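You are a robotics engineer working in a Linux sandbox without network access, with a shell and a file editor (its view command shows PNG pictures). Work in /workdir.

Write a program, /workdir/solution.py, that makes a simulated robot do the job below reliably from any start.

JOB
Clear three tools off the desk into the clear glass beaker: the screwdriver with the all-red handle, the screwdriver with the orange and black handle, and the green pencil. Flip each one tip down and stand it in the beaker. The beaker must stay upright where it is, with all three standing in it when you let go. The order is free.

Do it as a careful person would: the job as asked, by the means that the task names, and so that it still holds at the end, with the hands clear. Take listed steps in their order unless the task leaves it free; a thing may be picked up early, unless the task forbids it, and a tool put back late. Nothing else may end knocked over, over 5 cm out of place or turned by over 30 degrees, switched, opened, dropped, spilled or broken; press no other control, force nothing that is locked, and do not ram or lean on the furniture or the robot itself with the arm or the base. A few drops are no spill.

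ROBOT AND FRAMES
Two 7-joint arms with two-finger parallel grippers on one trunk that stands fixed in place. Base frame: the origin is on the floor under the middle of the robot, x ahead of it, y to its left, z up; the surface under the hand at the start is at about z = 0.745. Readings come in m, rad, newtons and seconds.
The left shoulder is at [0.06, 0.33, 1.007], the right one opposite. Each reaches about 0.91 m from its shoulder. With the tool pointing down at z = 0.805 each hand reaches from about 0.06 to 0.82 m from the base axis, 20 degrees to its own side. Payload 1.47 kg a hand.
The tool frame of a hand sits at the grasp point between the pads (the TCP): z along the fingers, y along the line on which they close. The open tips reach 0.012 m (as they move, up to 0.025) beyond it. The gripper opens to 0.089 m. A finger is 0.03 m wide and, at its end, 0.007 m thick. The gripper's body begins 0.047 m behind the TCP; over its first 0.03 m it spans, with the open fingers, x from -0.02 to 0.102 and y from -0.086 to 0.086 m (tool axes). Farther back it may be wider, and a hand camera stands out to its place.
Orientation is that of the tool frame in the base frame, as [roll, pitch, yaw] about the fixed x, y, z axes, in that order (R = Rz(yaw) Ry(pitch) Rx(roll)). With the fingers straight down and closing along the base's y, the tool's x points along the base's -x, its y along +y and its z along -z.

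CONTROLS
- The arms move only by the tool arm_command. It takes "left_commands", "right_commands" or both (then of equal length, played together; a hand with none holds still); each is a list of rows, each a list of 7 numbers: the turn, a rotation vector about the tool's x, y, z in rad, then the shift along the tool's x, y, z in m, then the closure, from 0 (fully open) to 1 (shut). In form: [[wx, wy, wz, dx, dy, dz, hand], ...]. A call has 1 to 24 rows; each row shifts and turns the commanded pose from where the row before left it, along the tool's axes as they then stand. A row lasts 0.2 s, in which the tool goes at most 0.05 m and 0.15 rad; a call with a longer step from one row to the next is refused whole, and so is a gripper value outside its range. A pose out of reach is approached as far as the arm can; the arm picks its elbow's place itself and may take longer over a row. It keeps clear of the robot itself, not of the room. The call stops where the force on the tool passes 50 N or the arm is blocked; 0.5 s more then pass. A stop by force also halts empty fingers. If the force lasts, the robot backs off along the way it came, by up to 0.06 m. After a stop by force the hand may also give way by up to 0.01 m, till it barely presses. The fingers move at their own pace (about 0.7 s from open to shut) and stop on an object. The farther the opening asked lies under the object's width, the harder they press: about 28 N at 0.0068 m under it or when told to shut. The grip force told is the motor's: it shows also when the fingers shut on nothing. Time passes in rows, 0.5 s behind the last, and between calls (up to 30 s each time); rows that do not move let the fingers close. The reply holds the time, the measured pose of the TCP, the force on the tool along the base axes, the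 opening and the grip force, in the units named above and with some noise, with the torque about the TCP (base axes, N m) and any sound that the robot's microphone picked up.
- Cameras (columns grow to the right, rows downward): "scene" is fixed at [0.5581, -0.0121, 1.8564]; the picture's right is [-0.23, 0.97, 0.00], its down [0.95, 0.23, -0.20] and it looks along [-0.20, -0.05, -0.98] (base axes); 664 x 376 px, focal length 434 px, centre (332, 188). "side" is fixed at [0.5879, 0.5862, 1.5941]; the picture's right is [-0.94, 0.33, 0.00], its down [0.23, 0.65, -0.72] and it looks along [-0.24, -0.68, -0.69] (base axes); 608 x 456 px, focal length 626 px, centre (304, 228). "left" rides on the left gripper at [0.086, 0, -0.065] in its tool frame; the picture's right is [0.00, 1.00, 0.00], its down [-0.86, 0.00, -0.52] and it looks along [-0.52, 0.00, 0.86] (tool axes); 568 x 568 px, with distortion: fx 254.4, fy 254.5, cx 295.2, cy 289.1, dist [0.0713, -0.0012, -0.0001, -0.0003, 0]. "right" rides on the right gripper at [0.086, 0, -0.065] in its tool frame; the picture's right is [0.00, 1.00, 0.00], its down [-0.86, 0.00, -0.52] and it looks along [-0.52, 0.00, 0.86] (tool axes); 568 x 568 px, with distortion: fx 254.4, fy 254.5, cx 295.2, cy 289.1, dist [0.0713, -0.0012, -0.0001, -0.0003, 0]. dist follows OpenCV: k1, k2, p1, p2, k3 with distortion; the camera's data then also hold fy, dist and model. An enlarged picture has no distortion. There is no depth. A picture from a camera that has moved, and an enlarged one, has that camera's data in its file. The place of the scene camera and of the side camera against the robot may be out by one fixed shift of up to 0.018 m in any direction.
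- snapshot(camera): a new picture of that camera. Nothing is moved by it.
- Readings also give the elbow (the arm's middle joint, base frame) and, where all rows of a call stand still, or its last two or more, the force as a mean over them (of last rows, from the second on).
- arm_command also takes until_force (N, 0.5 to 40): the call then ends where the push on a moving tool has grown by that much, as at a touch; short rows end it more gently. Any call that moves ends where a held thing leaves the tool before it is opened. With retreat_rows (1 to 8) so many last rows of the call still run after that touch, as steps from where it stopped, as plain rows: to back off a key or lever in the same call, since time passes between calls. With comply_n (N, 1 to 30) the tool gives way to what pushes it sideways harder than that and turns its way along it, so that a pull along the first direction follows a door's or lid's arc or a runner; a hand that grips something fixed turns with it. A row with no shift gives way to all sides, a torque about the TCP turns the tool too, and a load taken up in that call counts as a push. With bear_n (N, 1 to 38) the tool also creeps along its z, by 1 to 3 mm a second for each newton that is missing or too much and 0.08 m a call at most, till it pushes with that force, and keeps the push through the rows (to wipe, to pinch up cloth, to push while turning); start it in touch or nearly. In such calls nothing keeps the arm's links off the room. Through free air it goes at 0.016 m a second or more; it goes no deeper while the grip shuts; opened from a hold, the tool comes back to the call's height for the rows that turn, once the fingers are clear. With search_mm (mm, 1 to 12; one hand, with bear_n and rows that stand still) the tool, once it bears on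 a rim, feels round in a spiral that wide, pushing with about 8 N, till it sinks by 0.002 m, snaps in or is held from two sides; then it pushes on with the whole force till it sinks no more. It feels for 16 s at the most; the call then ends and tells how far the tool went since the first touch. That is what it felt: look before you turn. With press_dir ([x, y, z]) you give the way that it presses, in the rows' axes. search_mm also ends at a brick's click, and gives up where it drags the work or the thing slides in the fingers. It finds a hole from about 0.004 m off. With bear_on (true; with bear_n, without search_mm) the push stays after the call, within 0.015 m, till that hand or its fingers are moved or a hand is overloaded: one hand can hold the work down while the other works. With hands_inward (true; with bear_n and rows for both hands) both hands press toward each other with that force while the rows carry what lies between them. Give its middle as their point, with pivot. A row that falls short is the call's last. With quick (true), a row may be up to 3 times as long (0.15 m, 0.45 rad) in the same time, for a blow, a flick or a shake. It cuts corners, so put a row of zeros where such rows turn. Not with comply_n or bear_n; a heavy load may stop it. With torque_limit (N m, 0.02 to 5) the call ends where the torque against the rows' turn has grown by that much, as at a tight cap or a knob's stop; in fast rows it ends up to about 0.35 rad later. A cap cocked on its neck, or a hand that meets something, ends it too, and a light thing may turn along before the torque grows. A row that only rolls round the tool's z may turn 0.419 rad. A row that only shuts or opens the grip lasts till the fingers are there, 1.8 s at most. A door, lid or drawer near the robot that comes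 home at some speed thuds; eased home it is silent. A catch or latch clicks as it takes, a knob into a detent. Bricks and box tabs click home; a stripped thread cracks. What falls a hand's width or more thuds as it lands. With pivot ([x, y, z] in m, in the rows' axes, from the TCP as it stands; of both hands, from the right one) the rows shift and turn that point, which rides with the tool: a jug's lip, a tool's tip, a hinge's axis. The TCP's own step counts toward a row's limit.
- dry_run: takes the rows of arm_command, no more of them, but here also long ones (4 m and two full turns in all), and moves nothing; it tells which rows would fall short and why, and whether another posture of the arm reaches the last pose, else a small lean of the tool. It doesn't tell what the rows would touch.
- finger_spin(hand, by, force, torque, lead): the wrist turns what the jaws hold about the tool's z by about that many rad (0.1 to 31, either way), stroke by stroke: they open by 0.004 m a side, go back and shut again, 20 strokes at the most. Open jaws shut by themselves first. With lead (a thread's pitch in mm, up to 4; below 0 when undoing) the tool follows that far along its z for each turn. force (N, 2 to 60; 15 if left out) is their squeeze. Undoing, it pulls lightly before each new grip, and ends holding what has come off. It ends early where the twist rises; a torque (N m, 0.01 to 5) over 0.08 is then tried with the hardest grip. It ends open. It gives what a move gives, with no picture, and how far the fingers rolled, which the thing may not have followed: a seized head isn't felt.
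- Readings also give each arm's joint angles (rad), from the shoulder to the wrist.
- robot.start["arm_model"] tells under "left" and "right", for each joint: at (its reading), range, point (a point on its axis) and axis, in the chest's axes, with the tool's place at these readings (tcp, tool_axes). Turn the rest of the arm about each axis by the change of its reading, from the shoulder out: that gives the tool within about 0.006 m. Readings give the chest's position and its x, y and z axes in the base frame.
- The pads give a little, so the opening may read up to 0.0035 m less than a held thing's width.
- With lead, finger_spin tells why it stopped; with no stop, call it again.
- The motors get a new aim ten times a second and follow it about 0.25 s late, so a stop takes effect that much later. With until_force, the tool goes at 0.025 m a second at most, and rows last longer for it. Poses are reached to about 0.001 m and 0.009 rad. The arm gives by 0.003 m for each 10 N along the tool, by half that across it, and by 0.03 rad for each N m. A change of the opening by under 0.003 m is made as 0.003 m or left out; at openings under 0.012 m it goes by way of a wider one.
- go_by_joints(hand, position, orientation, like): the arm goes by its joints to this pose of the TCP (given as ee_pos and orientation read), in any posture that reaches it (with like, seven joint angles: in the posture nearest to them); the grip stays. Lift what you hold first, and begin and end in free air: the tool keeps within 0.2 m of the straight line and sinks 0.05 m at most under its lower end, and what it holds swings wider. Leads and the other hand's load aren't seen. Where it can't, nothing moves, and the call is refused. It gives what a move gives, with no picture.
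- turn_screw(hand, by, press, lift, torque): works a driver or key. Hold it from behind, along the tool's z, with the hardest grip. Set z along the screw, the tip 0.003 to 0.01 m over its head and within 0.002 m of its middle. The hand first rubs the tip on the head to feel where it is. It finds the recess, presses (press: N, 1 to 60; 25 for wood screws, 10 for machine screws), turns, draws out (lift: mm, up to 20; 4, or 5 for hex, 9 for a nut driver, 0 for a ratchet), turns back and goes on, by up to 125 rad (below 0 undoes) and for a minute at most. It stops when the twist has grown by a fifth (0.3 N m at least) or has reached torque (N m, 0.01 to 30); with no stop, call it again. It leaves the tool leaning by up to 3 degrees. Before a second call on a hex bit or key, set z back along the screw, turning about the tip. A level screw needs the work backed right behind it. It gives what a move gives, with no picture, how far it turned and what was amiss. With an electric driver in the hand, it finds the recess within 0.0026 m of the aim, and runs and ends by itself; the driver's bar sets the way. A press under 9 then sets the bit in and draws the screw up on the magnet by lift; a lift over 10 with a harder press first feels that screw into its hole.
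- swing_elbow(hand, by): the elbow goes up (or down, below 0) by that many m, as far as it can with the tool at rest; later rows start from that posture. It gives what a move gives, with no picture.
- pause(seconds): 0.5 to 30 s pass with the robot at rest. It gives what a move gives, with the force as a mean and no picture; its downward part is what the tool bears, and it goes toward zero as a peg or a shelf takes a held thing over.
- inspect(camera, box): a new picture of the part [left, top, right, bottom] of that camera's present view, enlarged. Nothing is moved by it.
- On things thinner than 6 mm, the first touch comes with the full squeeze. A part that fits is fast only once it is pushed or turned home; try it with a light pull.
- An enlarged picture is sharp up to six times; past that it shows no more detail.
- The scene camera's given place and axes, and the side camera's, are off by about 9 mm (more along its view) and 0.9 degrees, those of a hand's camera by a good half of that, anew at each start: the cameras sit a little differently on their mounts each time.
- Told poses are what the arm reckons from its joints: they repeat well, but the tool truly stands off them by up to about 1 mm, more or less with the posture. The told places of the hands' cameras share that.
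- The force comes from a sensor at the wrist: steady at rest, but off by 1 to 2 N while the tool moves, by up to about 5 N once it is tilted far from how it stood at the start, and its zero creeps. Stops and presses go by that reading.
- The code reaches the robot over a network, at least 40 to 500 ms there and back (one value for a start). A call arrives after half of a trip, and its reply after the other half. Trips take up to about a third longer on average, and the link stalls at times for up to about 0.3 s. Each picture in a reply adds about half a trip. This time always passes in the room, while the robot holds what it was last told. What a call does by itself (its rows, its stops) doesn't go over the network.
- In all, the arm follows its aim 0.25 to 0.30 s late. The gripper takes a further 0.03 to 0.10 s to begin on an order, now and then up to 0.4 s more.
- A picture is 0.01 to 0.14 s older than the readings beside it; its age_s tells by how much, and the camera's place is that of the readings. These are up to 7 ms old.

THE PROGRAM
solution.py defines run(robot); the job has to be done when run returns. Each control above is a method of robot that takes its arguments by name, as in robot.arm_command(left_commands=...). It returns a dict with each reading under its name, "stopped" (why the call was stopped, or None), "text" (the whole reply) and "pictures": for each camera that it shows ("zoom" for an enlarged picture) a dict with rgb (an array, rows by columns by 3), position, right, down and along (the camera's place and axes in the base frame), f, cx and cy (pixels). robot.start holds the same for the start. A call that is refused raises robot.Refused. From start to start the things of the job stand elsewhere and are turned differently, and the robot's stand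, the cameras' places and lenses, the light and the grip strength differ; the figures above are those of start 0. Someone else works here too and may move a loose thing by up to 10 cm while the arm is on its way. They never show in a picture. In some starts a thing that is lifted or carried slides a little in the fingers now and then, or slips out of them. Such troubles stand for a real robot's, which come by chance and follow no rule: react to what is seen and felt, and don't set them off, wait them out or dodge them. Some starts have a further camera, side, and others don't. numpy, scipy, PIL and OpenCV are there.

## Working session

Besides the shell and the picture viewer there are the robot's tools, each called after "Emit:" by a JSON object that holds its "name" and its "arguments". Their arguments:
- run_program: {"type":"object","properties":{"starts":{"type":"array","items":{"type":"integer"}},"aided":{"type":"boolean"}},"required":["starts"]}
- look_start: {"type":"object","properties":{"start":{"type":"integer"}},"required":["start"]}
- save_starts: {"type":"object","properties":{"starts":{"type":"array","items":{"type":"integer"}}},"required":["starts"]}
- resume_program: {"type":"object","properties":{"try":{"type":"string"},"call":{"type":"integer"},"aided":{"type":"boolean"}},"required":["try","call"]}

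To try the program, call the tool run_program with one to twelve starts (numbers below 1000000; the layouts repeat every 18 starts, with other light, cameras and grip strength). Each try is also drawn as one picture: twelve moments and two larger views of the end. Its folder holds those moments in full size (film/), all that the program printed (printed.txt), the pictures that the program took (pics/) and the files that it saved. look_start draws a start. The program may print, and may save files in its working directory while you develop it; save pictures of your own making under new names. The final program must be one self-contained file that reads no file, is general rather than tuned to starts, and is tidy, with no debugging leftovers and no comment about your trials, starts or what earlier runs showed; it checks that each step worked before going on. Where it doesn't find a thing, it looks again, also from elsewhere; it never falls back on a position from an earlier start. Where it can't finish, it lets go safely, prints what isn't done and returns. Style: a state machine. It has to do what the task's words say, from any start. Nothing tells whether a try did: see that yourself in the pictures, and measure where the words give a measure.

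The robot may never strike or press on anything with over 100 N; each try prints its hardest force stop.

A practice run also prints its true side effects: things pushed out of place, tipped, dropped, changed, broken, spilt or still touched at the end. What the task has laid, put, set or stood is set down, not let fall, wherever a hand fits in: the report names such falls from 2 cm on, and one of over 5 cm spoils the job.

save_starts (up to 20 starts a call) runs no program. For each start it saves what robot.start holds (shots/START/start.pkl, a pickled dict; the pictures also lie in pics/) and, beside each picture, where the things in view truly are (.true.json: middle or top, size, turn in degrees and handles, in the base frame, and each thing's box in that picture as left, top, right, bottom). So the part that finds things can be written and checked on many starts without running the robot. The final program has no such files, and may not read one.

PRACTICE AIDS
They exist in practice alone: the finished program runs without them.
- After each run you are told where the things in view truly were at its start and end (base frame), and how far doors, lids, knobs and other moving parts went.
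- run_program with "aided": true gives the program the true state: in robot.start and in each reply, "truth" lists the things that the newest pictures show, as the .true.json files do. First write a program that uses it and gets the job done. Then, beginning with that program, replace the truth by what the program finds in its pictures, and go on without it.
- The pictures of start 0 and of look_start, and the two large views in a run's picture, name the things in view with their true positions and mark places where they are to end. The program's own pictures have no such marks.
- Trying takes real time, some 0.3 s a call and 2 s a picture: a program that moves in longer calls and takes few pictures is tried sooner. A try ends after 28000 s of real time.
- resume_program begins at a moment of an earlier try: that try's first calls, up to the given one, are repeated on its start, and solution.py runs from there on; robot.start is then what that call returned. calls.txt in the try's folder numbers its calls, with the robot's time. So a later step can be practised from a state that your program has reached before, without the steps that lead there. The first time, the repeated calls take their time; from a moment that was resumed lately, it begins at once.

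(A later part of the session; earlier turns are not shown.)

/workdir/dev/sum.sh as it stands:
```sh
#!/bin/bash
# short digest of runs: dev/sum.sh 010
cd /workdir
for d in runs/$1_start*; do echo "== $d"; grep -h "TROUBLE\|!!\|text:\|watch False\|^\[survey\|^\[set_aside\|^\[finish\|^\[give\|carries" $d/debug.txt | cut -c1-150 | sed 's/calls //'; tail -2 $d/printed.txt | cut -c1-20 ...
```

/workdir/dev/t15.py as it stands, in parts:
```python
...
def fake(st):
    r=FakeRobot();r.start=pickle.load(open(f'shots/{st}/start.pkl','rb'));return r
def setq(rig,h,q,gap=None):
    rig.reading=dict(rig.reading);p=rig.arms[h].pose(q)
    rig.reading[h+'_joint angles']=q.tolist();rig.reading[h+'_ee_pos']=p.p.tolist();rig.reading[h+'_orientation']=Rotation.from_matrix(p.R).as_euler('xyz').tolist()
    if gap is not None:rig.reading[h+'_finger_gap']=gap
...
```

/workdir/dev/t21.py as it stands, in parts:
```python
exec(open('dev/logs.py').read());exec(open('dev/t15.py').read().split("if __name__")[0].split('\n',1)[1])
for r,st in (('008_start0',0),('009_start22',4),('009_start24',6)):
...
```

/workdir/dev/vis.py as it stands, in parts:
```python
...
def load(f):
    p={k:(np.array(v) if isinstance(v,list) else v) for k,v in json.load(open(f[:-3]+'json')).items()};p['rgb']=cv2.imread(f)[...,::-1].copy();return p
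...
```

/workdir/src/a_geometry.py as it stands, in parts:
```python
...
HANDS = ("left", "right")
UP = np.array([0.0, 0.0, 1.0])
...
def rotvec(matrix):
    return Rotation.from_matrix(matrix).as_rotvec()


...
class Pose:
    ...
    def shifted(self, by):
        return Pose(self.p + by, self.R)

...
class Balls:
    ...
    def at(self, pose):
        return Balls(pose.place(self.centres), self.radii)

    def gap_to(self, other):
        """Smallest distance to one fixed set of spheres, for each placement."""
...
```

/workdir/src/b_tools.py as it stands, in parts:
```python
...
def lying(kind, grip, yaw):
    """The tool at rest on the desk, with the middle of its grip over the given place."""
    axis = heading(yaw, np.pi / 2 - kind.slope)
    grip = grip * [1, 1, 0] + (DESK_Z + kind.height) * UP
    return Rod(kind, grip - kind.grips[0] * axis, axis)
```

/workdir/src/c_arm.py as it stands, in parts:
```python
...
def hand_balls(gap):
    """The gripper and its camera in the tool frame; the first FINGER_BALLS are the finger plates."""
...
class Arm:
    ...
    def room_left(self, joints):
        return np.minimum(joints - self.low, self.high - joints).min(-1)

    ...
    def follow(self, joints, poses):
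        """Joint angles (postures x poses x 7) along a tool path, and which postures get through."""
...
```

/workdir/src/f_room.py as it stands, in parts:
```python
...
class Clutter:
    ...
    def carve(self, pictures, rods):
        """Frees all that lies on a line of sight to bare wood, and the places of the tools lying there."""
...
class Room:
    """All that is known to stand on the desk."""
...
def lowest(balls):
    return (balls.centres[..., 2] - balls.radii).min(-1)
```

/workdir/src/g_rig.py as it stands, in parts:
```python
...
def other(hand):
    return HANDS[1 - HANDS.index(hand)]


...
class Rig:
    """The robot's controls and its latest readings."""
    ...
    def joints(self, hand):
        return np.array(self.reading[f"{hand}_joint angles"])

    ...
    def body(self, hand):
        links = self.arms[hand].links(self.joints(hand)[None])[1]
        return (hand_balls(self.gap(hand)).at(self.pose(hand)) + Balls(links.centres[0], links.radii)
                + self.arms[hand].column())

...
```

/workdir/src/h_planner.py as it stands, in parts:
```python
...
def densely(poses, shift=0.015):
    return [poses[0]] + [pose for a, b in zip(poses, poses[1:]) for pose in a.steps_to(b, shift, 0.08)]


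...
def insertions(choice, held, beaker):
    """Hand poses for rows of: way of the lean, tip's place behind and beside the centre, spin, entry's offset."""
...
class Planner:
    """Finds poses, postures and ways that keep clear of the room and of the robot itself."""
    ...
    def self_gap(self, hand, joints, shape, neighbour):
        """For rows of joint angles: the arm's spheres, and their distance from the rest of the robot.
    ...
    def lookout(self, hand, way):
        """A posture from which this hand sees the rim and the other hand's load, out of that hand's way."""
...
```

Emit:
{"name": "run_program", "arguments": {"starts": [21,27,29,30,31,34], "aided": true}}

```text
start 21: the program ran to its end; ended at 315 s after 185 calls; force stops 0; side effects: none; picture: runs/010_start21/film.png
truly, at the start (base frame, m): insulated screwdriver middle [0.728, -0.185, 0.755], turned 103.0 degrees; glass beaker middle [0.472, -0.15, 0.8], turned -142.0 degrees; cross screwdriver middle [0.327, 0.283, 0.76], turned -20.0 degrees; pencil middle [0.355, -0.178, 0.749], turned -64.0 degrees; speaker plug middle [0.528, 0.13, 0.752], turned -177.0 degrees; dummy load middle [0.608, 0.21, 0.781], turned -90.0 degrees; rectifier retainer middle [0.623, -0.338, 0.857], turned to -0.0 degrees (shut 0.0, open 14.0); speaker lead middle [0.574, -0.015, 0.748]; fuse cap middle [0.594, -0.45, 0.896], turned -91.0 degrees; rectifier valve middle [0.637, -0.347, 0.833], turned -91.0 degrees
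truly, at the end (base frame, m): insulated screwdriver middle [0.466, -0.165, 0.843], turned 26.0 degrees; glass beaker middle [0.477, -0.153, 0.8], turned -144.0 degrees; cross screwdriver middle [0.47, -0.142, 0.849], turned -68.0 degrees; pencil middle [0.492, -0.148, 0.83], turned 178.0 degrees; amplifier standby switch middle [0.588, -0.534, 0.892], turned to 18.0 degrees (shut -18.0, open 18.0); amplifier power switch middle [0.589, -0.507, 0.886], turned to -18.0 degrees (shut -18.0, open 18.0); fuse cap middle [0.594, -0.45, 0.896], turned -91.0 degrees; spare preamp valve middle [0.585, 0.545, 0.798], turned -90.0 degrees; spare rectifier valve middle [0.58, 0.66, 0.815], turned -90.0 degrees
truly, parts that move: rectifier retainer turns from 0 (shut) to 14 (open) degrees: -0 at the start, -0 to -0 on the way, -0 at the end; amplifier standby switch turns from -18 (shut) to 18 (open) degrees: 18 at the start, 18 to 18 on the way, 18 at the end; amplifier power switch turns from -18 (shut) to 18 (open) degrees: -18 at the start, -18 to -18 on the way, -18 at the end; right power valve retainer turns from 0 (shut) to 14 (open) degrees: -0 at the start, -0 to -0 on the way, -0 at the end; bench outlet switch turns from -12 (shut) to 12 (open) degrees: -12 at the start, -12 to -12 on the way, -12 at the end; left power valve retainer turns from 0 (shut) to 14 (open) degrees: -0 at the start, -0 to -0 on the way, -0 at the end; reverb knob turns from -140 (shut) to 140 (open) degrees: -50 at the start, -50 to -50 on the way, -50 at the end; bass knob turns from -140 (shut) to 140 (open) degrees: -50 at the start, -50 to -50 on the way, -50 at the end
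All three tools stand tip down in the beaker.

start 27: the program ran to its end; ended at 438 s after 214 calls; force stops 0; side effects: none; picture: runs/010_start27/film.png
truly, at the start (base frame, m): insulated screwdriver middle [0.678, -0.135, 0.755], turned 103.0 degrees; glass beaker middle [0.401, 0.097, 0.8], turned -46.0 degrees; cross screwdriver middle [0.263, 0.178, 0.76], turned 94.0 degrees; pencil middle [0.293, -0.164, 0.749], turned 6.0 degrees; rectifier retainer middle [0.573, -0.288, 0.857], turned to -0.0 degrees (shut 0.0, open 14.0); fuse cap middle [0.544, -0.4, 0.896], turned -91.0 degrees; rectifier valve middle [0.587, -0.297, 0.833], turned -91.0 degrees; speaker plug middle [0.478, 0.18, 0.752], turned -177.0 degrees; power valve middle [0.586, -0.363, 0.831], turned -91.0 degrees; amplifier power switch middle [0.539, -0.457, 0.886], turned to -18.0 degrees (shut -18.0, open 18.0); dummy load middle [0.558, 0.26, 0.781], turned -90.0 degrees; speaker lead middle [0.524, 0.035, 0.748]; pine block middle [0.651, -0.265, 0.815], turned -94.0 degrees; amplifier standby switch middle [0.538, -0.484, 0.892], turned to 18.0 degrees (shut -18.0, open 18.0); power valve middle [0.584, -0.433, 0.831], turned -91.0 degrees; amplifier cord middle [0.611, 0.022, 0.768]
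truly, at the end (base frame, m): insulated screwdriver middle [0.395, 0.082, 0.843], turned 48.0 degrees; glass beaker middle [0.401, 0.097, 0.8], turned -46.0 degrees; cross screwdriver middle [0.387, 0.111, 0.846], turned -60.0 degrees; pencil middle [0.416, 0.099, 0.83], turned 172.0 degrees; amplifier standby switch middle [0.538, -0.484, 0.892], turned to 18.0 degrees (shut -18.0, open 18.0); amplifier power switch middle [0.539, -0.457, 0.886], turned to -18.0 degrees (shut -18.0, open 18.0); fuse cap middle [0.544, -0.4, 0.896], turned -91.0 degrees; spare preamp valve middle [0.535, 0.595, 0.798], turned -90.0 degrees; valve shield middle [0.582, -0.517, 0.836], turned -91.0 degrees; valve shield middle [0.581, -0.563, 0.836], turned -91.0 degrees; valve shield middle [0.58, -0.608, 0.836], turned -91.0 degrees; power valve middle [0.584, -0.433, 0.831], turned -91.0 degrees; spare rectifier valve middle [0.53, 0.71, 0.815], turned -90.0 degrees; amplifier chassis middle [0.636, -0.531, 0.858], turned -91.0 degrees; valve rack middle [0.515, 0.65, 0.756], turned -90.0 degrees; valve shield middle [0.578, -0.694, 0.836], turned -91.0 degrees
truly, parts that move: rectifier retainer turns from 0 (shut) to 14 (open) degrees: -0 at the start, -0 to -0 on the way, -0 at the end; amplifier power switch turns from -18 (shut) to 18 (open) degrees: -18 at the start, -18 to -18 on the way, -18 at the end; amplifier standby switch turns from -18 (shut) to 18 (open) degrees: 18 at the start, 18 to 18 on the way, 18 at the end; bench outlet switch turns from -12 (shut) to 12 (open) degrees: -12 at the start, -12 to -12 on the way, -12 at the end; reverb knob turns from -140 (shut) to 140 (open) degrees: -50 at the start, -50 to -50 on the way, -50 at the end; bass knob turns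 from -140 (shut) to 140 (open) degrees: -50 at the start, -50 to -50 on the way, -50 at the end; left power valve retainer turns from 0 (shut) to 14 (open) degrees: -0 at the start, -0 to -0 on the way, -0 at the end; test button slides from 0 (shut) to 2 (open) mm: -0 at the start, -0 to -0 on the way, -0 at the end
take: the green pencil has been moved
lift: the right hand did not get through (stopped in row 16 (right hand): the held thing left the tool; the commanded pose is now the measured one)
The orange and black screwdriver has slipped out of the fingers.
All three tools stand tip down in the beaker.

start 29: the program ran to its end; ended at 430 s after 209 calls; force stops 0; side effects: none; picture: runs/010_start29/film.png
truly, at the start (base frame, m): insulated screwdriver middle [0.678, -0.185, 0.755], turned 103.0 degrees; glass beaker middle [0.415, -0.004, 0.8], turned -76.0 degrees; cross screwdriver middle [0.374, 0.324, 0.76], turned 73.0 degrees; pencil middle [0.301, 0.033, 0.749], turned -58.0 degrees; rectifier valve middle [0.587, -0.347, 0.833], turned -91.0 degrees; dummy load middle [0.558, 0.21, 0.781], turned -90.0 degrees; speaker lead middle [0.524, -0.015, 0.748]; fuse cap middle [0.544, -0.45, 0.896], turned -91.0 degrees; amplifier cord middle [0.611, -0.028, 0.768]; pine block middle [0.651, -0.315, 0.815], turned -94.0 degrees; speaker plug middle [0.478, 0.13, 0.752], turned -177.0 degrees; power valve middle [0.586, -0.413, 0.831], turned -91.0 degrees; amplifier plug middle [0.655, 0.322, 0.793], turned -90.0 degrees; note pad middle [0.738, 0.022, 0.857], turned -121.0 degrees; blackened fuse middle [0.487, 0.515, 0.779], turned -90.0 degrees; amplifier standby switch middle [0.538, -0.534, 0.892], turned to 18.0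 degrees (shut -18.0, open 18.0)
truly, at the end (base frame, m): insulated screwdriver middle [0.414, -0.02, 0.843], turned -102.0 degrees; glass beaker middle [0.415, -0.004, 0.8], turned -76.0 degrees; cross screwdriver middle [0.403, 0.001, 0.85], turned -50.0 degrees; pencil middle [0.43, -0.001, 0.83], turned 172.0 degrees; amplifier standby switch middle [0.538, -0.534, 0.892], turned to 18.0 degrees (shut -18.0, open 18.0); amplifier power switch middle [0.539, -0.507, 0.886], turned to -18.0 degrees (shut -18.0, open 18.0); fuse cap middle [0.544, -0.45, 0.896], turned -91.0 degrees; right power valve retainer middle [0.57, -0.474, 0.857], turned to -0.0 degrees (shut 0.0, open 14.0); spare preamp valve middle [0.535, 0.545, 0.798], turned -90.0 degrees; spare rectifier valve middle [0.53, 0.66, 0.815], turned -90.0 degrees; valve shield middle [0.582, -0.567, 0.836], turned -91.0 degrees; power valve middle [0.584, -0.483, 0.831], turned -91.0 degrees; valve shield middle [0.581, -0.613, 0.836], turned -91.0 degrees; power valve middle [0.586, -0.413, 0.831], turned -91.0 degrees; valve rack middle [0.515, 0.6, 0.756], turned -90.0 degrees; spare power valve middle [0.53, 0.72, 0.817], turned -90.0 degrees
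truly, parts that move: amplifier standby switch turns from -18 (shut) to 18 (open) degrees: 18 at the start, 18 to 18 on the way, 18 at the end; bench outlet switch turns from -12 (shut) to 12 (open) degrees: -12 at the start, -12 to -12 on the way, -12 at the end; test button slides from 0 (shut) to 2 (open) mm: -0 at the start, -0 to -0 on the way, -0 at the end; reverb knob turns from -140 (shut) to 140 (open) degrees: -50 at the start, -50 to -50 on the way, -50 at the end; rectifier retainer turns from 0 (shut) to 14 (open) degrees: -0 at the start, -0 to -0 on the way, -0 at the end; left power valve retainer turns from 0 (shut) to 14 (open) degrees: -0 at the start, -0 to -0 on the way, -0 at the end; amplifier power switch turns from -18 (shut) to 18 (open) degrees: -18 at the start, -18 to -18 on the way, -18 at the end; right power valve retainer turns from 0 (shut) to 14 (open) degrees: -0 at the start, -0 to -0 on the way, -0 at the end
lift: the left hand did not get through (stopped in row 7 (left hand): the held thing left the tool; the commanded pose is now the measured one)
The orange and black screwdriver has slipped out of the fingers.
insert: the way into the beaker is not as it was
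All three tools stand tip down in the beaker.

start 30: the program ran to its end; ended at 268 s after 161 calls; force stops 0; side effects: none; picture: runs/010_start30/film.png
truly, at the start (base frame, m): insulated screwdriver middle [0.678, -0.185, 0.755], turned 103.0 degrees; glass beaker middle [0.27, -0.04, 0.8], turned -73.0 degrees; cross screwdriver middle [0.276, 0.11, 0.76], turned 141.0 degrees; pencil middle [0.31, -0.234, 0.749], turned -16.0 degrees; fuse cap middle [0.544, -0.45, 0.896], turned -91.0 degrees; amplifier power switch middle [0.539, -0.507, 0.886], turned to -18.0 degrees (shut -18.0, open 18.0); amplifier standby switch middle [0.538, -0.534, 0.892], turned to 18.0 degrees (shut -18.0, open 18.0); rectifier valve middle [0.587, -0.347, 0.833], turned -91.0 degrees; power valve middle [0.586, -0.413, 0.831], turned -91.0 degrees; power valve middle [0.584, -0.483, 0.831], turned -91.0 degrees
truly, at the end (base frame, m): insulated screwdriver middle [0.264, -0.055, 0.843], turned -29.0 degrees; glass beaker middle [0.27, -0.04, 0.8], turned -73.0 degrees; cross screwdriver middle [0.26, -0.032, 0.85], turned -56.0 degrees; pencil middle [0.286, -0.038, 0.83], turned 168.0 degrees; amplifier standby switch middle [0.538, -0.534, 0.892], turned to 18.0 degrees (shut -18.0, open 18.0); amplifier power switch middle [0.539, -0.507, 0.886], turned to -18.0 degrees (shut -18.0, open 18.0); fuse cap middle [0.544, -0.45, 0.896], turned -91.0 degrees; right power valve retainer middle [0.57, -0.474, 0.857], turned to -0.0 degrees (shut 0.0, open 14.0); spare preamp valve middle [0.535, 0.545, 0.798], turned -90.0 degrees; spare rectifier valve middle [0.53, 0.66, 0.815], turned -90.0 degrees; valve shield middle [0.582, -0.567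, 0.836], turned -91.0 degrees; power valve middle [0.584, -0.483, 0.831], turned -91.0 degrees; valve shield middle [0.581, -0.613, 0.836], turned -91.0 degrees; valve rack middle [0.515, 0.6, 0.756], turned -90.0 degrees; power valve middle [0.586, -0.413, 0.831], turned -91.0 degrees; spare power valve middle [0.53, 0.72, 0.817], turned -90.0 degrees
truly, parts that move: amplifier power switch turns from -18 (shut) to 18 (open) degrees: -18 at the start, -18 to -18 on the way, -18 at the end; amplifier standby switch turns from -18 (shut) to 18 (open) degrees: 18 at the start, 18 to 18 on the way, 18 at the end; bench outlet switch turns from -12 (shut) to 12 (open) degrees: -12 at the start, -12 to -12 on the way, -12 at the end; rectifier retainer turns from 0 (shut) to 14 (open) degrees: -0 at the start, -0 to -0 on the way, -0 at the end; test button slides from 0 (shut) to 2 (open) mm: -0 at the start, -0 to -0 on the way, -0 at the end; left power valve retainer turns from 0 (shut) to 14 (open) degrees: -0 at the start, -0 to -0 on the way, -0 at the end; reverb knob turns from -140 (shut) to 140 (open) degrees: -50 at the start, -50 to -50 on the way, -50 at the end; bass knob turns from -140 (shut) to 140 (open) degrees: -50 at the start, -50 to -50 on the way, -50 at the end
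All three tools stand tip down in the beaker.

start 31: the program ran to its end; ended at 305 s after 171 calls; force stops 0; side effects: none; picture: runs/010_start31/film.png
truly, at the start (base frame, m): insulated screwdriver middle [0.678, -0.185, 0.755], turned 103.0 degrees; glass beaker middle [0.327, 0.029, 0.8], turned -15.0 degrees; cross screwdriver middle [0.301, 0.21, 0.76], turned -56.0 degrees; pencil middle [0.314, -0.161, 0.749], turned 89.0 degrees; speaker plug middle [0.478, 0.13, 0.752], turned -177.0 degrees; dummy load middle [0.558, 0.21, 0.781], turned -90.0 degrees; fuse cap middle [0.544, -0.45, 0.896], turned -91.0 degrees; speaker lead middle [0.524, -0.015, 0.748]; rectifier valve middle [0.587, -0.347, 0.833], turned -91.0 degrees; amplifier cord middle [0.611, -0.028, 0.768]; amplifier power switch middle [0.539, -0.507, 0.886], turned to -18.0 degrees (shut -18.0, open 18.0)
truly, at the end (base frame, m): insulated screwdriver middle [0.324, 0.013, 0.842], turned 44.0 degrees; glass beaker middle [0.327, 0.029, 0.8], turned -14.0 degrees; cross screwdriver middle [0.317, 0.037, 0.85], turned -53.0 degrees; pencil middle [0.342, 0.032, 0.83], turned 175.0 degrees; amplifier standby switch middle [0.538, -0.534, 0.892], turned to 18.0 degrees (shut -18.0, open 18.0); amplifier power switch middle [0.539, -0.507, 0.886], turned to -18.0 degrees (shut -18.0, open 18.0); fuse cap middle [0.544, -0.45, 0.896], turned -91.0 degrees; right power valve retainer middle [0.57, -0.474, 0.857], turned to -0.0 degrees (shut 0.0, open 14.0); spare preamp valve middle [0.535, 0.545, 0.798], turned -90.0 degrees; valve shield middle [0.582, -0.567, 0.836], turned -91.0 degrees; power valve middle [0.584, -0.483, 0.831], turned -91.0 degrees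; valve shield middle [0.581, -0.613, 0.836], turned -91.0 degrees; power valve middle [0.586, -0.413, 0.831], turned -91.0 degrees; valve rack middle [0.515, 0.6, 0.756], turned -90.0 degrees; valve shield middle [0.58, -0.658, 0.836], turned -91.0 degrees; amplifier chassis middle [0.636, -0.581, 0.858], turned -91.0 degrees
truly, parts that move: amplifier power switch turns from -18 (shut) to 18 (open) degrees: -18 at the start, -18 to -18 on the way, -18 at the end; amplifier standby switch turns from -18 (shut) to 18 (open) degrees: 18 at the start, 18 to 18 on the way, 18 at the end; bench outlet switch turns from -12 (shut) to 12 (open) degrees: -12 at the start, -12 to -12 on the way, -12 at the end; reverb knob turns from -140 (shut) to 140 (open) degrees: -50 at the start, -50 to -50 on the way, -50 at the end; rectifier retainer turns from 0 (shut) to 14 (open) degrees: -0 at the start, -0 to -0 on the way, -0 at the end; left power valve retainer turns from 0 (shut) to 14 (open) degrees: -0 at the start, -0 to -0 on the way, -0 at the end; test button slides from 0 (shut) to 2 (open) mm: -0 at the start, -0 to -0 on the way, -0 at the end; valve type knob turns from -50 (shut) to 100 (open) degrees: -0 at the start, -0 to -0 on the way, -0 at the end
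All three tools stand tip down in the beaker.

start 34: the program ran to its end; ended at 337 s after 165 calls; force stops 0; side effects: none; picture: runs/010_start34/film.png
truly, at the start (base frame, m): insulated screwdriver middle [0.678, -0.135, 0.755], turned 103.0 degrees; glass beaker middle [0.385, -0.118, 0.8], turned 99.0 degrees; cross screwdriver middle [0.324, 0.235, 0.76], turned -170.0 degrees; pencil middle [0.363, -0.212, 0.749], turned 173.0 degrees; speaker plug middle [0.478, 0.18, 0.752], turned -177.0 degrees; speaker lead middle [0.524, 0.035, 0.748]; dummy load middle [0.558, 0.26, 0.781], turned -90.0 degrees; fuse cap middle [0.544, -0.4, 0.896], turned -91.0 degrees; rectifier retainer middle [0.573, -0.288, 0.857], turned to -0.0 degrees (shut 0.0, open 14.0); amplifier cord middle [0.611, 0.022, 0.768]; amplifier power switch middle [0.539, -0.457, 0.886], turned to -18.0 degrees (shut -18.0, open 18.0); rectifier valve middle [0.587, -0.297, 0.833], turned -91.0 degrees; note pad middle [0.738, 0.072, 0.857], turned -121.0 degrees; amplifier standby switch middle [0.538, -0.484, 0.892], turned to 18.0 degrees (shut -18.0, open 18.0); power valve middle [0.586, -0.363, 0.831], turned -91.0 degrees
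truly, at the end (base frame, m): insulated screwdriver middle [0.382, -0.134, 0.843], turned -90.0 degrees; glass beaker middle [0.385, -0.118, 0.8], turned 99.0 degrees; cross screwdriver middle [0.373, -0.113, 0.85], turned -46.0 degrees; pencil middle [0.4, -0.118, 0.83], turned 166.0 degrees; amplifier standby switch middle [0.538, -0.484, 0.892], turned to 18.0 degrees (shut -18.0, open 18.0); amplifier power switch middle [0.539, -0.457, 0.886], turned to -18.0 degrees (shut -18.0, open 18.0); fuse cap middle [0.544, -0.4, 0.896], turned -91.0 degrees; spare preamp valve middle [0.535, 0.595, 0.798], turned -90.0 degrees; valve shield middle [0.582, -0.517, 0.836], turned -91.0 degrees; valve shield middle [0.581, -0.563, 0.836], turned -91.0 degrees; valve shield middle [0.58, -0.608, 0.836], turned -91.0 degrees; power valve middle [0.584, -0.433, 0.831], turned -91.0 degrees; spare rectifier valve middle [0.53, 0.71, 0.815], turned -90.0 degrees; amplifier chassis middle [0.636, -0.531, 0.858], turned -91.0 degrees; valve rack middle [0.515, 0.65, 0.756], turned -90.0 degrees; valve shield middle [0.578, -0.694, 0.836], turned -91.0 degrees
truly, parts that move: rectifier retainer turns from 0 (shut) to 14 (open) degrees: -0 at the start, -0 to -0 on the way, -0 at the end; amplifier power switch turns from -18 (shut) to 18 (open) degrees: -18 at the start, -18 to -18 on the way, -18 at the end; amplifier standby switch turns from -18 (shut) to 18 (open) degrees: 18 at the start, 18 to 18 on the way, 18 at the end; bench outlet switch turns from -12 (shut) to 12 (open) degrees: -12 at the start, -12 to -12 on the way, -12 at the end; reverb knob turns from -140 (shut) to 140 (open) degrees: -50 at the start, -50 to -50 on the way, -50 at the end; bass knob turns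 from -140 (shut) to 140 (open) degrees: -50 at the start, -50 to -50 on the way, -50 at the end; right power valve retainer turns from 0 (shut) to 14 (open) degrees: -0 at the start, -0 to -0 on the way, -0 at the end; left power valve retainer turns from 0 (shut) to 14 (open) degrees: -0 at the start, -0 to -0 on the way, -0 at the end
insert: the way into the beaker is not as it was
All three tools stand tip down in the beaker.
```

```bash
cd /workdir && dev/sum.sh 010; grep -h "swing loaded" runs/010_start*/debug.txt | awk '{print}' | head -70
```

```text
== runs/010_start21
[survey] 1-14 t=23 cpu=10.3 mem=438
    gre right [20.  0.] 0.14 0.031 1 gap 0.0451 carries 0
    watch False [0.129  0.0019 0.085 ] [-0.9195 -0.0084 -0.393 ] gre err [ 0.8  0.3 -0.2] lean 19 az -9 (true tilt 72 foot 0.983) beaker err [-0.1  1.
    ora right [0. 4.] 0.155 0.057 1 gap 0.0486 carries 3
[set_aside] 67-74 t=136 cpu=0.6 mem=438
    ora right [25.  0.] 0.16 0.057 1 gap 0.0480 carries 0
    red right [0. 0.] 0.125 0.032 1 gap 0.0093 carries 3
[set_aside] 134-141 t=242 cpu=0.5 mem=499
    red right [30.  0.] 0.15 0.047 1 gap 0.0453 carries 0
   !! moved glass beaker [0.472, -0.15, 0.8] [0.477, -0.153, 0.8] 0
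[finish] 184-185 t=315 cpu=0.0 mem=499
All three tools stand tip down in the beaker.
== runs/010_start27
[survey] 1-14 t=26 cpu=11.5 mem=439
    gre left [15.  0.] 0.13 0.031 1 gap 0.0455 carries 0
   TROUBLE take Trouble('the green pencil has been moved')
[survey] 26-39 t=94 cpu=6.8 mem=445
    gre left [20.  0.] 0.14 0.031 1 gap 0.0451 carries 0
    ora right [30.  0.] 0.16 0.057 1 gap 0.0226 carries 0
   call 91 text: ['heard: thud']
   TROUBLE lift Trouble('the right hand did not get through (stopped in row 16 (right hand): the held thing left the tool; the commanded pose is now t
[survey] 92-107 t=236 cpu=6.9 mem=460
    ora right [30.  0.] 0.16 0.057 1 gap 0.0468 carries 0
   !! refused go_by_joints it found no way there; nothing moved
    red right [ 0. -4.] 0.135 0.037 1 gap 0.0112 carries 3
[set_aside] 166-173 t=366 cpu=0.5 mem=504
    red right [30.  0.] 0.15 0.047 1 gap 0.0453 carries 0
[finish] 211-213 t=438 cpu=0.0 mem=504
The orange and black screwdriver has slipped out of the fingers.
All three tools stand tip down in the beaker.
== runs/010_start29
[survey] 1-16 t=30 cpu=11.5 mem=454
    gre right [20.  0.] 0.14 0.031 1 gap 0.0451 carries 0
    ora left [30.  0.] 0.16 0.057 1 gap 0.0468 carries 0
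   TROUBLE lift Trouble('the left hand did not get through (stopped in row 7 (left hand): the held thing left the tool; the commanded pose is now the 
[survey] 73-86 t=179 cpu=6.8 mem=454
    ora left [30.  0.] 0.16 0.057 1 gap 0.0468 carries 0
   TROUBLE insert Trouble('the way into the beaker is not as it was')
    red right [ 0. -4.] 0.115 0.037 -1 gap 0.0160 carries 3
[set_aside] 158-166 t=348 cpu=1.4 mem=501
    red left [30.  0.] 0.15 0.047 1 gap 0.0453 carries 0
[finish] 208-209 t=429 cpu=0.0 mem=501
insert: the way into the beaker is not as it was
All three tools stand tip down in the beaker.
== runs/010_start30
[survey] 1-16 t=24 cpu=10.7 mem=419
    gre left [10.  0.] 0.14 0.031 1 gap 0.0456 carries 0
    ora right [35.  4.] 0.168 0.057 1 gap 0.0161 carries 0
    red right [-10.  -4.] 0.135 0.037 -1 gap 0.0158 carries 3
[set_aside] 115-122 t=205 cpu=0.5 mem=501
    red right [30.  0.] 0.15 0.047 1 gap 0.0453 carries 0
[finish] 160-161 t=268 cpu=0.0 mem=501
All three tools stand tip down in the beaker.
== runs/010_start31
[survey] 1-16 t=26 cpu=10.5 mem=435
    gre right [20.  0.] 0.14 0.031 1 gap 0.0451 carries 0
    ora left [15.  0.] 0.16 0.057 1 gap 0.0494 carries 0
   !! refused go_by_joints it found no way there; nothing moved
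    red right [10. -4.] 0.115 0.037 1 gap 0.0146 carries 3
[set_aside] 127-134 t=240 cpu=1.0 mem=493
    red right [30.  0.] 0.15 0.047 1 gap 0.0453 carries 0
[finish] 169-170 t=304 cpu=0.0 mem=493
All three tools stand tip down in the beaker.
== runs/010_start34
[survey] 1-16 t=30 cpu=10.6 mem=420
    gre right [10.  0.] 0.13 0.031 1 gap 0.0115 carries 0
    ora left [15.  0.] 0.16 0.057 1 gap 0.0330 carries 0
   TROUBLE insert Trouble('the way into the beaker is not as it was')
    red right [15. -8.] 0.14 0.032 1 gap 0.0109 carries 0
[finish] 163-165 t=337 cpu=0.0 mem=491
insert: the way into the beaker is not as it was
All three tools stand tip down in the beaker.
    swing loaded [ 0.33 -0.15  1.01] [ 0.55 -0.12  1.14] dq 3.8 t 6.0
    swing loaded [0.27 0.19 1.01] [0.32 0.29 1.02] dq 0.5 t 1.9
    swing loaded [ 0.3  -0.03  1.01] [0.44 0.19 1.14] dq 0.6 t 2.3
    swing loaded [ 0.42 -0.1   1.14] [ 0.44 -0.03  1.16] dq 0.7 t 1.6
    swing loaded [ 0.36 -0.19  1.01] [0.7  0.05 1.04] dq 1.7 t 3.2
    swing loaded [ 0.33 -0.04  1.02] [0.41 0.07 1.11] dq 0.9 t 2.5
    swing loaded [ 0.41 -0.21  1.1 ] [ 0.5  -0.04  1.11] dq 0.4 t 2.0
    swing loaded [ 0.46 -0.21  1.1 ] [ 0.5  -0.21  1.16] dq 0.4 t 1.2
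    swing loaded [ 0.39 -0.21  1.14] [ 0.46 -0.2   1.16] dq 0.3 t 1.9
    swing loaded [ 0.24 -0.12  1.02] [0.48 0.11 1.13] dq 3.4 t 6.1
    swing loaded [0.11 0.15 1.01] [0.21 0.21 1.08] dq 0.4 t 2.9
    swing loaded [0.21 0.15 1.08] [0.37 0.21 1.16] dq 1.0 t 2.4
    swing loaded [ 0.4  -0.14  1.02] [ 0.63 -0.13  1.04] dq 1.0 t 3.7
    swing loaded [ 0.37 -0.16  1.02] [ 0.43 -0.15  1.11] dq 0.4 t 2.4
    swing loaded [ 0.34 -0.16  1.11] [0.43 0.03 1.15] dq 1.0 t 2.4
    swing loaded [ 0.27 -0.    1.01] [0.51 0.08 1.13] dq 4.2 t 7.1
    swing loaded [0.35 0.12 1.01] [0.36 0.26 1.13] dq 1.0 t 3.4
    swing loaded [0.36 0.07 1.13] [0.36 0.12 1.15] dq 0.7 t 1.8
    swing loaded [0.36 0.04 1.16] [0.37 0.07 1.17] dq 0.2 t 1.7
    swing loaded [ 0.52 -0.18  1.01] [0.65 0.13 1.07] dq 1.5 t 4.5
    swing loaded [0.36 0.13 1.01] [0.52 0.19 1.07] dq 1.9 t 3.2
    swing loaded [0.36 0.24 1.01] [0.42 0.39 1.1 ] dq 0.4 t 2.4
    swing loaded [0.42 0.17 1.1 ] [0.46 0.39 1.13] dq 0.6 t 1.7
    swing loaded [ 0.26 -0.13  1.13] [0.45 0.17 1.22] dq 0.6 t 1.8
    swing loaded [ 0.25 -0.13  1.13] [ 0.32 -0.1   1.22] dq 0.3 t 1.3
    swing loaded [ 0.25 -0.22  1.01] [ 0.35 -0.02  1.13] dq 2.7 t 4.9
    swing loaded [0.22 0.02 1.01] [0.35 0.06 1.17] dq 3.5 t 5.3
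    swing loaded [ 0.38 -0.18  1.01] [0.64 0.12 1.03] dq 2.0 t 3.5
    swing loaded [ 0.34 -0.09  1.01] [0.39 0.15 1.11] dq 1.0 t 2.7
    swing loaded [ 0.24 -0.15  1.11] [ 0.34 -0.09  1.14] dq 0.8 t 1.7
    swing loaded [ 0.31 -0.22  1.01] [ 0.33 -0.14  1.18] dq 0.7 t 2.5
    swing loaded [ 0.33 -0.14  1.14] [0.39 0.04 1.18] dq 0.6 t 2.4
    swing loaded [0.27 0.23 1.02] [0.56 0.31 1.26] dq 1.0 t 3.7
    swing loaded [0.56 0.12 1.17] [0.64 0.31 1.26] dq 0.5 t 1.5
    swing loaded [0.61 0.12 1.17] [0.64 0.22 1.28] dq 0.6 t 1.6
    swing loaded [0.57 0.22 1.13] [0.61 0.29 1.28] dq 0.7 t 1.7
    swing loaded [0.46 0.28 1.09] [0.57 0.3  1.13] dq 0.5 t 1.5
    swing loaded [0.46 0.28 1.09] [0.48 0.35 1.25] dq 0.4 t 1.4
    swing loaded [0.3  0.11 1.13] [0.48 0.35 1.25] dq 0.8 t 2.0
    swing loaded [ 0.35 -0.18  1.01] [ 0.65 -0.09  1.03] dq 2.2 t 4.5
    swing loaded [ 0.32 -0.11  1.02] [ 0.38 -0.04  1.15] dq 3.1 t 5.2
    swing loaded [ 0.41 -0.25  1.02] [ 0.46 -0.22  1.11] dq 0.5 t 3.1
    swing loaded [ 0.46 -0.25  1.11] [ 0.47 -0.16  1.12] dq 0.4 t 1.6
    swing loaded [ 0.45 -0.16  1.12] [ 0.47 -0.13  1.12] dq 0.3 t 1.6
    swing loaded [ 0.33 -0.03  1.02] [0.39 0.25 1.15] dq 3.5 t 6.3
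    swing loaded [ 0.32 -0.07  1.15] [ 0.36 -0.07  1.15] dq 0.4 t 2.2
    swing loaded [ 0.6  -0.26  1.02] [ 0.62 -0.13  1.17] dq 0.4 t 3.0
    swing loaded [ 0.45 -0.3   1.09] [ 0.6  -0.26  1.17] dq 0.6 t 1.9
    swing loaded [ 0.42 -0.3   1.09] [ 0.45 -0.28  1.11] dq 0.1 t 1.4
    swing loaded [ 0.32 -0.28  1.11] [ 0.42 -0.23  1.12] dq 0.5 t 1.7
```

```bash
cd /workdir && tail -32 runs/010_start21/debug.txt | cut -c1-250; echo; grep -B9 -A14 "TROUBLE insert" runs/010_start29/debug.txt | cut -c1-250; echo; grep -B9 -A14 "TROUBLE insert" runs/010_start34/debug.txt | cut -c1-250
```

```text
   call 137 stopped: stopped in row 6 (right hand): the force on the tool changed by as much as was asked; the  [0.1, 0.1, 0.1] 0.0205
    again red err [-1.4  3.5  0.4] lean 90 az 136 (true tilt 90 foot 0.74) q 0.95 d 0.0057
[set_aside] calls 134-141 t=242 cpu=0.5 mem=499
[choose] calls 142-141 t=242 cpu=1.0 mem=499
    red right [30.  0.] 0.15 0.047 1 gap 0.0453 carries 0
    again red err [-0.7  2.7 -0.3] lean 90 az 136 (true tilt 90 foot 0.74) q 0.91 d 0.0022
[reach] calls 142-143 t=245 cpu=0.1 mem=499
    again red err [-0.7  2.4 -1.3] lean 89 az 135 (true tilt 90 foot 0.74) q 0.91 d 0.0018
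    again red err [-1.1  2.6 -1.4] lean 90 az 135 (true tilt 90 foot 0.74) q 0.86 d 0.0011
[take] calls 144-150 t=256 cpu=0.2 mem=499
    gap 0.0232 held [0.1299 0.     0.1006] [-0.8633 -0.     -0.5048]
[lift] calls 151-153 t=262 cpu=0.1 mem=499
    held [0.1294 0.0011 0.1011] [-0.8667 -0.011  -0.4987] red err [-1.1  2.7 -2.3] lean 90 az 134 (true tilt 90 foot 0.98)
    swing loaded [ 0.33 -0.04  1.02] [0.41 0.07 1.11] dq 0.9 t 2.5
    swing loaded [ 0.41 -0.21  1.1 ] [ 0.5  -0.04  1.11] dq 0.4 t 2.0
    swing loaded [ 0.46 -0.21  1.1 ] [ 0.5  -0.21  1.16] dq 0.4 t 1.2
    swing loaded [ 0.39 -0.21  1.14] [ 0.46 -0.2   1.16] dq 0.3 t 1.9
[carry] calls 154-157 t=270 cpu=0.5 mem=499
    watch True [ 0.1306 -0.      0.0988] [-0.8638 -0.0037 -0.5038] red err [-0.4  0.2  2.8] lean 21 az -162 (true tilt 21 foot 0.981) beaker err [ 0.1 -0.9] marks [0.97 0.67] [0.84, 0.0]
[aim] calls 158-162 t=278 cpu=1.1 mem=499
    watch True [0.1322 0.0009 0.1012] [-0.8596 -0.0135 -0.5107] red err [-0.3  0.7  1.2] lean 20 az -160 (true tilt 20 foot 0.883) beaker err [ 0.1 -0.9] marks [0.58 0.7 ] [0.88, 0.0]
    watch True [0.1311 0.0001 0.1019] [-0.8558 -0.0121 -0.5172] red err [-1.3  1.7  0.4] lean 20 az -159 (true tilt 21 foot 0.865) beaker err [ 0.1 -0.9] marks [0.51 0.72] [0.89, 0.1]
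    watch True [0.1303 0.0003 0.1044] [-0.8482 -0.0145 -0.5295] red err [-1.8  1.5  0.2] lean 20 az -156 (true tilt 21 foot 0.814) beaker err [-0.1 -0.7] marks [0.34 0.71] [0.86, 0.1]
   call 172 stopped: stopped in row 12 (right hand): the force on the tool changed by as much as was asked; the [0.4, 0.6, 0.4] 0.0229
[insert] calls 163-172 t=290 cpu=1.1 mem=499
    choice [-2.7606  0.0227  0.013  -1.6657  0.0036] tip [ 0.0268 -0.0039 -0.0002] cost [0.9489]
[release] calls 173-175 t=295 cpu=0.1 mem=499
   !! moved glass beaker [0.472, -0.15, 0.8] [0.477, -0.153, 0.8] 0
[check] calls 176-183 t=306 cpu=3.9 mem=499
    beaker err [-5.1  2.3] ['gre err [-1.1 -0.3  0.2] lean 28 az -2 (true tilt 64 foot 0.752)', 'ora err [-2.9  5.8 -0. ] lean 23 az 109 (true tilt 63 foot 0.751)', 'red err [-1.1  1.5 -1.7] lean 21 az -162 (true tilt 23 foot 0.75)']
[choose] calls 184-183 t=306 cpu=0.0 mem=499
[finish] calls 184-185 t=315 cpu=0.0 mem=499

    gap 0.0339 held [0.139  0.     0.1032] [-0.8425 -0.     -0.5388]
[lift] calls 98-100 t=217 cpu=0.1 mem=454
    held [0.1386 0.0009 0.1038] [-0.8366 -0.0071 -0.5477] ora err [-2.2 -2.3 -0.7] lean 87 az -104 (true tilt 22 foot 0.979)
    swing loaded [0.35 0.12 1.01] [0.36 0.26 1.13] dq 1.0 t 3.4
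    swing loaded [0.36 0.07 1.13] [0.36 0.12 1.15] dq 0.7 t 1.8
[carry] calls 101-102 t=222 cpu=0.4 mem=454
    watch True [0.1373 0.0005 0.1043] [-0.8387 -0.0016 -0.5445] ora err [-1.7  3.5  2.7] lean 18 az 124 (true tilt 69 foot 0.98) beaker err [ 0.8 -1.7] marks [0.85 0.66] [0.42, 0.0]
[aim] calls 103-107 t=232 cpu=0.7 mem=454
    watch True [ 0.1381 -0.0004  0.1035] [-0.8521  0.0063 -0.5233] ora err [-3.   3.7  2.3] lean 19 az 123 (true tilt 69 foot 0.882) beaker err [0.5 1.3] marks [0.44 0.6 ] [0.38, 0.0]
   TROUBLE insert Trouble('the way into the beaker is not as it was')
[insert] calls 108-109 t=232 cpu=0.5 mem=454
[recover] calls 110-110 t=236 cpu=0.1 mem=454
    swing loaded [0.36 0.04 1.16] [0.37 0.07 1.17] dq 0.2 t 1.7
[carry] calls 111-113 t=243 cpu=0.5 mem=454
    watch True [ 0.1356 -0.0003  0.1057] [-0.839  -0.0015 -0.5442] ora err [-4.2  3.2  3.1] lean 15 az 136 (true tilt 72 foot 0.981) beaker err [-0.7 -1.4] marks [0.82 0.65] [0.43, 0.0]
[aim] calls 114-117 t=249 cpu=0.7 mem=454
    watch True [ 0.1369 -0.0004  0.1054] [-0.8369 -0.0011 -0.5474] ora err [-2.3  3.3  2. ] lean 16 az 132 (true tilt 71 foot 0.883) beaker err [-1.2 -1.9] marks [0.58 0.66] [0.45, 0.0]
    watch True [0.1371 0.0008 0.1052] [-0.8388 -0.0057 -0.5443] ora err [-3.   3.4  2.3] lean 17 az 124 (true tilt 71 foot 0.863) beaker err [-1.  -1.5] marks [0.6  0.63] [0.44, 0.0]
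    watch True [0.1362 0.0003 0.106 ] [-0.837  -0.0047 -0.5472] ora err [-3.3  3.2  2.4] lean 17 az 122 (true tilt 71 foot 0.812) beaker err [-0.5  0.4] marks [0.47 0.67] [0.4, 0.58]
   call 127 stopped: stopped in row 10 (left hand): the force on the tool changed by as much as was asked; the  [0.3, -0.3, -0.1] 0.0336
[insert] calls 118-127 t=263 cpu=1.0 mem=454
    choice [ 2.0948  0.0175  0.0105 -1.883   0.0088] tip [ 0.0005 -0.0212  0.0031] cost [0.0999]
[release] calls 128-130 t=270 cpu=0.0 mem=454
[check] calls 131-134 t=276 cpu=0.8 mem=454

    gap 0.0337 held [0.1555 0.     0.0635] [-0.952  -0.     -0.3062]
[lift] calls 76-78 t=169 cpu=0.1 mem=491
    held [0.1556 0.0003 0.0642] [-0.9518 -0.0088 -0.3066] ora err [ 3.6 -0.2 -1.7] lean 87 az 10 (true tilt 2 foot 0.985)
    swing loaded [ 0.33 -0.03  1.02] [0.39 0.25 1.15] dq 3.5 t 6.3
[carry] calls 79-79 t=175 cpu=0.5 mem=491
    watch True [ 0.1536 -0.0004  0.0678] [-0.9473 -0.0065 -0.3203] ora err [-4.6  1.4  2.8] lean 18 az 121 (true tilt 80 foot 0.978) beaker err [ 0.7 -0.3] marks [0.28 0.65] [0.89, 0.0]
[aim] calls 80-83 t=183 cpu=1.0 mem=491
    watch True [ 0.1536 -0.0001  0.0671] [-0.9473 -0.0083 -0.3203] ora err [-5.2  1.   2.5] lean 17 az 123 (true tilt 80 foot 0.881) beaker err [ 0.7 -0.3] marks [0.16 0.69] [0.88, 0.0]
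    watch True [0.1538 0.0002 0.0663] [-0.9503 -0.011  -0.3113] ora err [-4.4  2.1  2.5] lean 18 az 124 (true tilt 80 foot 0.861) beaker err [ 0.8 -0.2] marks [0.16 0.71] [0.88, 0.0]
   TROUBLE insert Trouble('the way into the beaker is not as it was')
[insert] calls 84-88 t=186 cpu=0.9 mem=491
[recover] calls 89-89 t=191 cpu=0.1 mem=491
    swing loaded [ 0.32 -0.07  1.15] [ 0.36 -0.07  1.15] dq 0.4 t 2.2
[carry] calls 90-91 t=196 cpu=0.5 mem=491
    watch True [ 0.1537 -0.0007  0.0668] [-0.9483 -0.0057 -0.3174] ora err [-4.9  1.3  3.4] lean 14 az 142 (true tilt 79 foot 0.978) beaker err [ 0.7 -1.6] marks [0.27 0.68] [0.83, 0.0]
[aim] calls 92-95 t=203 cpu=0.9 mem=491
    watch True [0.1553 0.0003 0.0715] [-0.9361 -0.0133 -0.3514] ora err [-3.9 -0.4 -0.3] lean 15 az 128 (true tilt 79 foot 0.881) beaker err [ 0.4 -1.5] marks [0.5  0.38] [0.81, 0.0]
    watch True [0.1559 0.0007 0.0703] [-0.9388 -0.0127 -0.3441] ora err [-3.7  0.5 -0.8] lean 17 az 129 (true tilt 78 foot 0.864) beaker err [ 0.5 -1.6] marks [0.5  0.38] [0.83, 0.0]
    watch True [0.1575 0.0008 0.07  ] [-0.9393 -0.014  -0.3428] ora err [-3.   0.4 -1.2] lean 17 az 126 (true tilt 79 foot 0.812) beaker err [ 0.3 -1.8] marks [0.57 0.33] [0.8, 0.07]
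   call 105 stopped: stopped in row 13 (left hand): the force on the tool changed by as much as was asked; the  [0.2, -0.8, 0.5] 0.0332
[insert] calls 96-105 t=219 cpu=1.1 mem=491
    choice [ 2.1571  0.0182  0.0094 -1.3007  0.0131] tip [ 0.0033 -0.0216 -0.0012] cost [0.085]
[release] calls 106-108 t=227 cpu=0.1 mem=491
[check] calls 109-112 t=232 cpu=0.7 mem=491
```

```bash
cd /workdir && cat > dev/t22.py <<'E'
exec(open('dev/logs.py').read());exec(open('dev/t15.py').read().split("if __name__")[0].split('\n',1)[1])
def restore(r,st,n):
    P=load(r);rig=Rig(fake(st));room=Room();pl=Planner(rig,room);p=[q for q in P if q.n==n][0];room.beaker=p.beaker;room.lying=dict(p.lying);room.standing=dict(p.standing);room.clutter.carve(P[:6],room.lying.values())
    for h in HANDS:
        pose,gap,load_,q=p.hands[h];setq(rig,h,np.array(q),gap);rig.load[h]=un(tuple(load_)) if load_ else None
    return P,p,rig,room,pl
if __name__=='__main__':
  for r,st,n,h in (('010_start29',11,109,'left'),('010_start34',16,88,'left')):
    P,p,rig,room,pl=restore(r,st,n);arm=rig.arms[h];q=rig.joints(h);print(q,arm.room_left(q),arm.low,arm.high)
    pose=rig.pose(h);poses=[pose,pose.shifted(-0.12*UP),pose.shifted(-0.12*UP-0.07*pose.R[:,2]),pose.shifted(0.0*UP-0.07*pose.R[:,2])]
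    track,fine=arm.follow(q[None],densely(poses,0.025));flat=track[0]
    whole,gap=pl.self_gap(h,flat,hand_balls(0.04)[-3:],rig.body(other(h)))
    print(fine,arm.room_left(flat).round(2),'\nself',gap.round(3),'\nnb',whole.gap_to(rig.body(other(h))).round(3),'\nroom',room.gap(whole).round(3),room.gap(whole[3:]).round(3),lowest(whole).round(3))
E
python3 - <<'E'
s=open('dev/logs.py').read()
s=s.replace("if isinstance(x,tuple) and x and x[0]=='rod'","if isinstance(x,(tuple,list)) and x and isinstance(x[0],str) and x[0]=='rod'").replace("if isinstance(x,tuple) and x and x[0]=='pose'","if isinstance(x,(tuple,list)) and x and isinstance(x[0],str) and x[0]=='pose'")
open('dev/logs.py','w').write(s)
s=open('dev/t22.py').read().replace("un(tuple(load_)) if load_ else None","load_");open('dev/t22.py','w').write(s)
E
python3 dev/t22.py
```

```text
[0.429 0.536 0.227 1.127 0.208 2.185 0.206] 0.9216899999999999 [-3.0543 -2.0246 -3.0543 -0.0524 -3.0543 -1.6581 -3.0543] [3.0543 2.0595 3.0543 3.1591 3.0543 3.1067 3.0543]
[False] [0.92 0.99 1.06 1.12 1.18 1.24 1.17 1.08 0.98 0.9  0.8  0.53 0.19 0.73] 
self [0.094 0.096 0.096 0.096 0.095 0.093 0.087 0.08  0.072 0.07  0.066 0.059 0.057 0.079] 
nb [0.119 0.121 0.121 0.121 0.12  0.118 0.112 0.105 0.097 0.095 0.091 0.084 0.082 0.104] 
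room [0.087 0.088 0.088 0.089 0.089 0.089 0.082 0.077 0.073 0.072 0.072 0.071 0.072 0.076] [0.087 0.088 0.088 0.089 0.089 0.089 0.082 0.077 0.073 0.072 0.072 0.071 0.072 0.076] [0.967 0.968 0.968 0.968 0.968 0.967 0.965 0.963 0.96  0.959 0.958 0.953 0.945 0.961]
[0.342 0.621 0.3   1.316 0.723 1.953 0.658] 1.1536899999999999 [-3.0543 -2.0246 -3.0543 -0.0524 -3.0543 -1.6581 -3.0543] [3.0543 2.0595 3.0543 3.1591 3.0543 3.1067 3.0543]
[ True] [1.15 1.19 1.23 1.27 1.3  1.31 1.27 1.21 1.14 1.11 1.07 1.03 0.99 0.92] 
self [0.14  0.139 0.139 0.143 0.149 0.157 0.165 0.175 0.186 0.181 0.179 0.178 0.18  0.185] 
nb [0.165 0.164 0.164 0.168 0.174 0.182 0.19  0.2   0.211 0.206 0.204 0.203 0.205 0.21 ] 
room [0.071 0.071 0.071 0.07  0.051 0.03  0.029 0.026 0.029 0.053 0.068 0.068 0.068 0.068] [0.071 0.071 0.071 0.071 0.071 0.049 0.057 0.066 0.068 0.068 0.068 0.068 0.068 0.068] [0.965 0.964 0.963 0.963 0.958 0.934 0.944 0.954 0.954 0.955 0.955 0.956 0.956 0.956]
```

```bash
cd /workdir && grep -B3 -A3 "watch False" runs/010_start21/debug.txt | cut -c1-250; cat > dev/t23.py <<'E'
exec(open('dev/t22.py').read().split("if __name__=='__main__':\n  for r")[0])
P=load('010_start21');p=[q for q in P if q.state=='aim'][0];print(p.n,p.file,p.hand,p.hands['left'][0].p,p.hands['right'][0].p)
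P,p,rig,room,pl=restore('010_start21',3,p.n)
held=rig.load['right'];pose=rig.pose('right');rod=held.at(pose);az=np.arctan2(rod.axis[1],rod.axis[0]);y=pose.R[:,1]
best=min(((np.linalg.norm(rotvec(insertions(np.array([[az,0.016,0.007,s,0.0]]),held,room.beaker)[0].ready.R.T@pose.R)),s) for s in np.arange(-3.14,3.14,0.02)));print(best)
way=insertions(np.array([[az,0.016,0.007,best[1],0.0]]),held,room.beaker)[0]
for i in range(6):
    t=time.time();q=pl.lookout('left',way);print(q if q is None else rig.arms['left'].pose(q).p,time.time()-t)
E
python3 dev/t23.py
```

```text
    held [0.1289 0.0003 0.0809] [-0.9299 -0.0045 -0.3677] gre err [-0.1  1.5 -0.9] lean 88 az 116 (true tilt 2 foot 0.979)
    swing loaded [ 0.33 -0.15  1.01] [ 0.55 -0.12  1.14] dq 3.8 t 6.0
[carry] calls 29-29 t=65 cpu=0.5 mem=438
    watch False [0.129  0.0019 0.085 ] [-0.9195 -0.0084 -0.393 ] gre err [ 0.8  0.3 -0.2] lean 19 az -9 (true tilt 72 foot 0.983) beaker err [-0.1  1.5] marks [0.   0.91] [0.0, 0.0]
    watch True [0.1299 0.0016 0.0845] [-0.9172 -0.007  -0.3984] gre err [-0.7  0.5 -0.5] lean 19 az -9 (true tilt 72 foot 0.983) beaker err [ 0. -1.] marks [0.76 0.86] [0.83, 0.0]
[aim] calls 30-35 t=71 cpu=0.9 mem=438
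    watch True [0.1298 0.0008 0.0839] [-0.9182 -0.0028 -0.3961] gre err [-0.7  0.3 -0.7] lean 22 az 1 (true tilt 70 foot 0.889) beaker err [-0.1 -1.2] marks [0.84 0.82] [0.84, 0.0]
30 runs/010_start21/pics/039_left.png left [0.27   0.5197 1.0998] [ 0.5544 -0.1456  1.1366]
(np.float64(0.02500595229470092), np.float64(1.2200000000000037))
[0.4965 0.0276 1.0237] 0.11028409004211426
None 0.08755373954772949
None 0.09241247177124023
[ 0.5783 -0.011   1.0324] 0.10493016242980957
[0.5282 0.0212 1.0412] 0.08976030349731445
[0.5382 0.0285 1.0255] 0.10252714157104492
```

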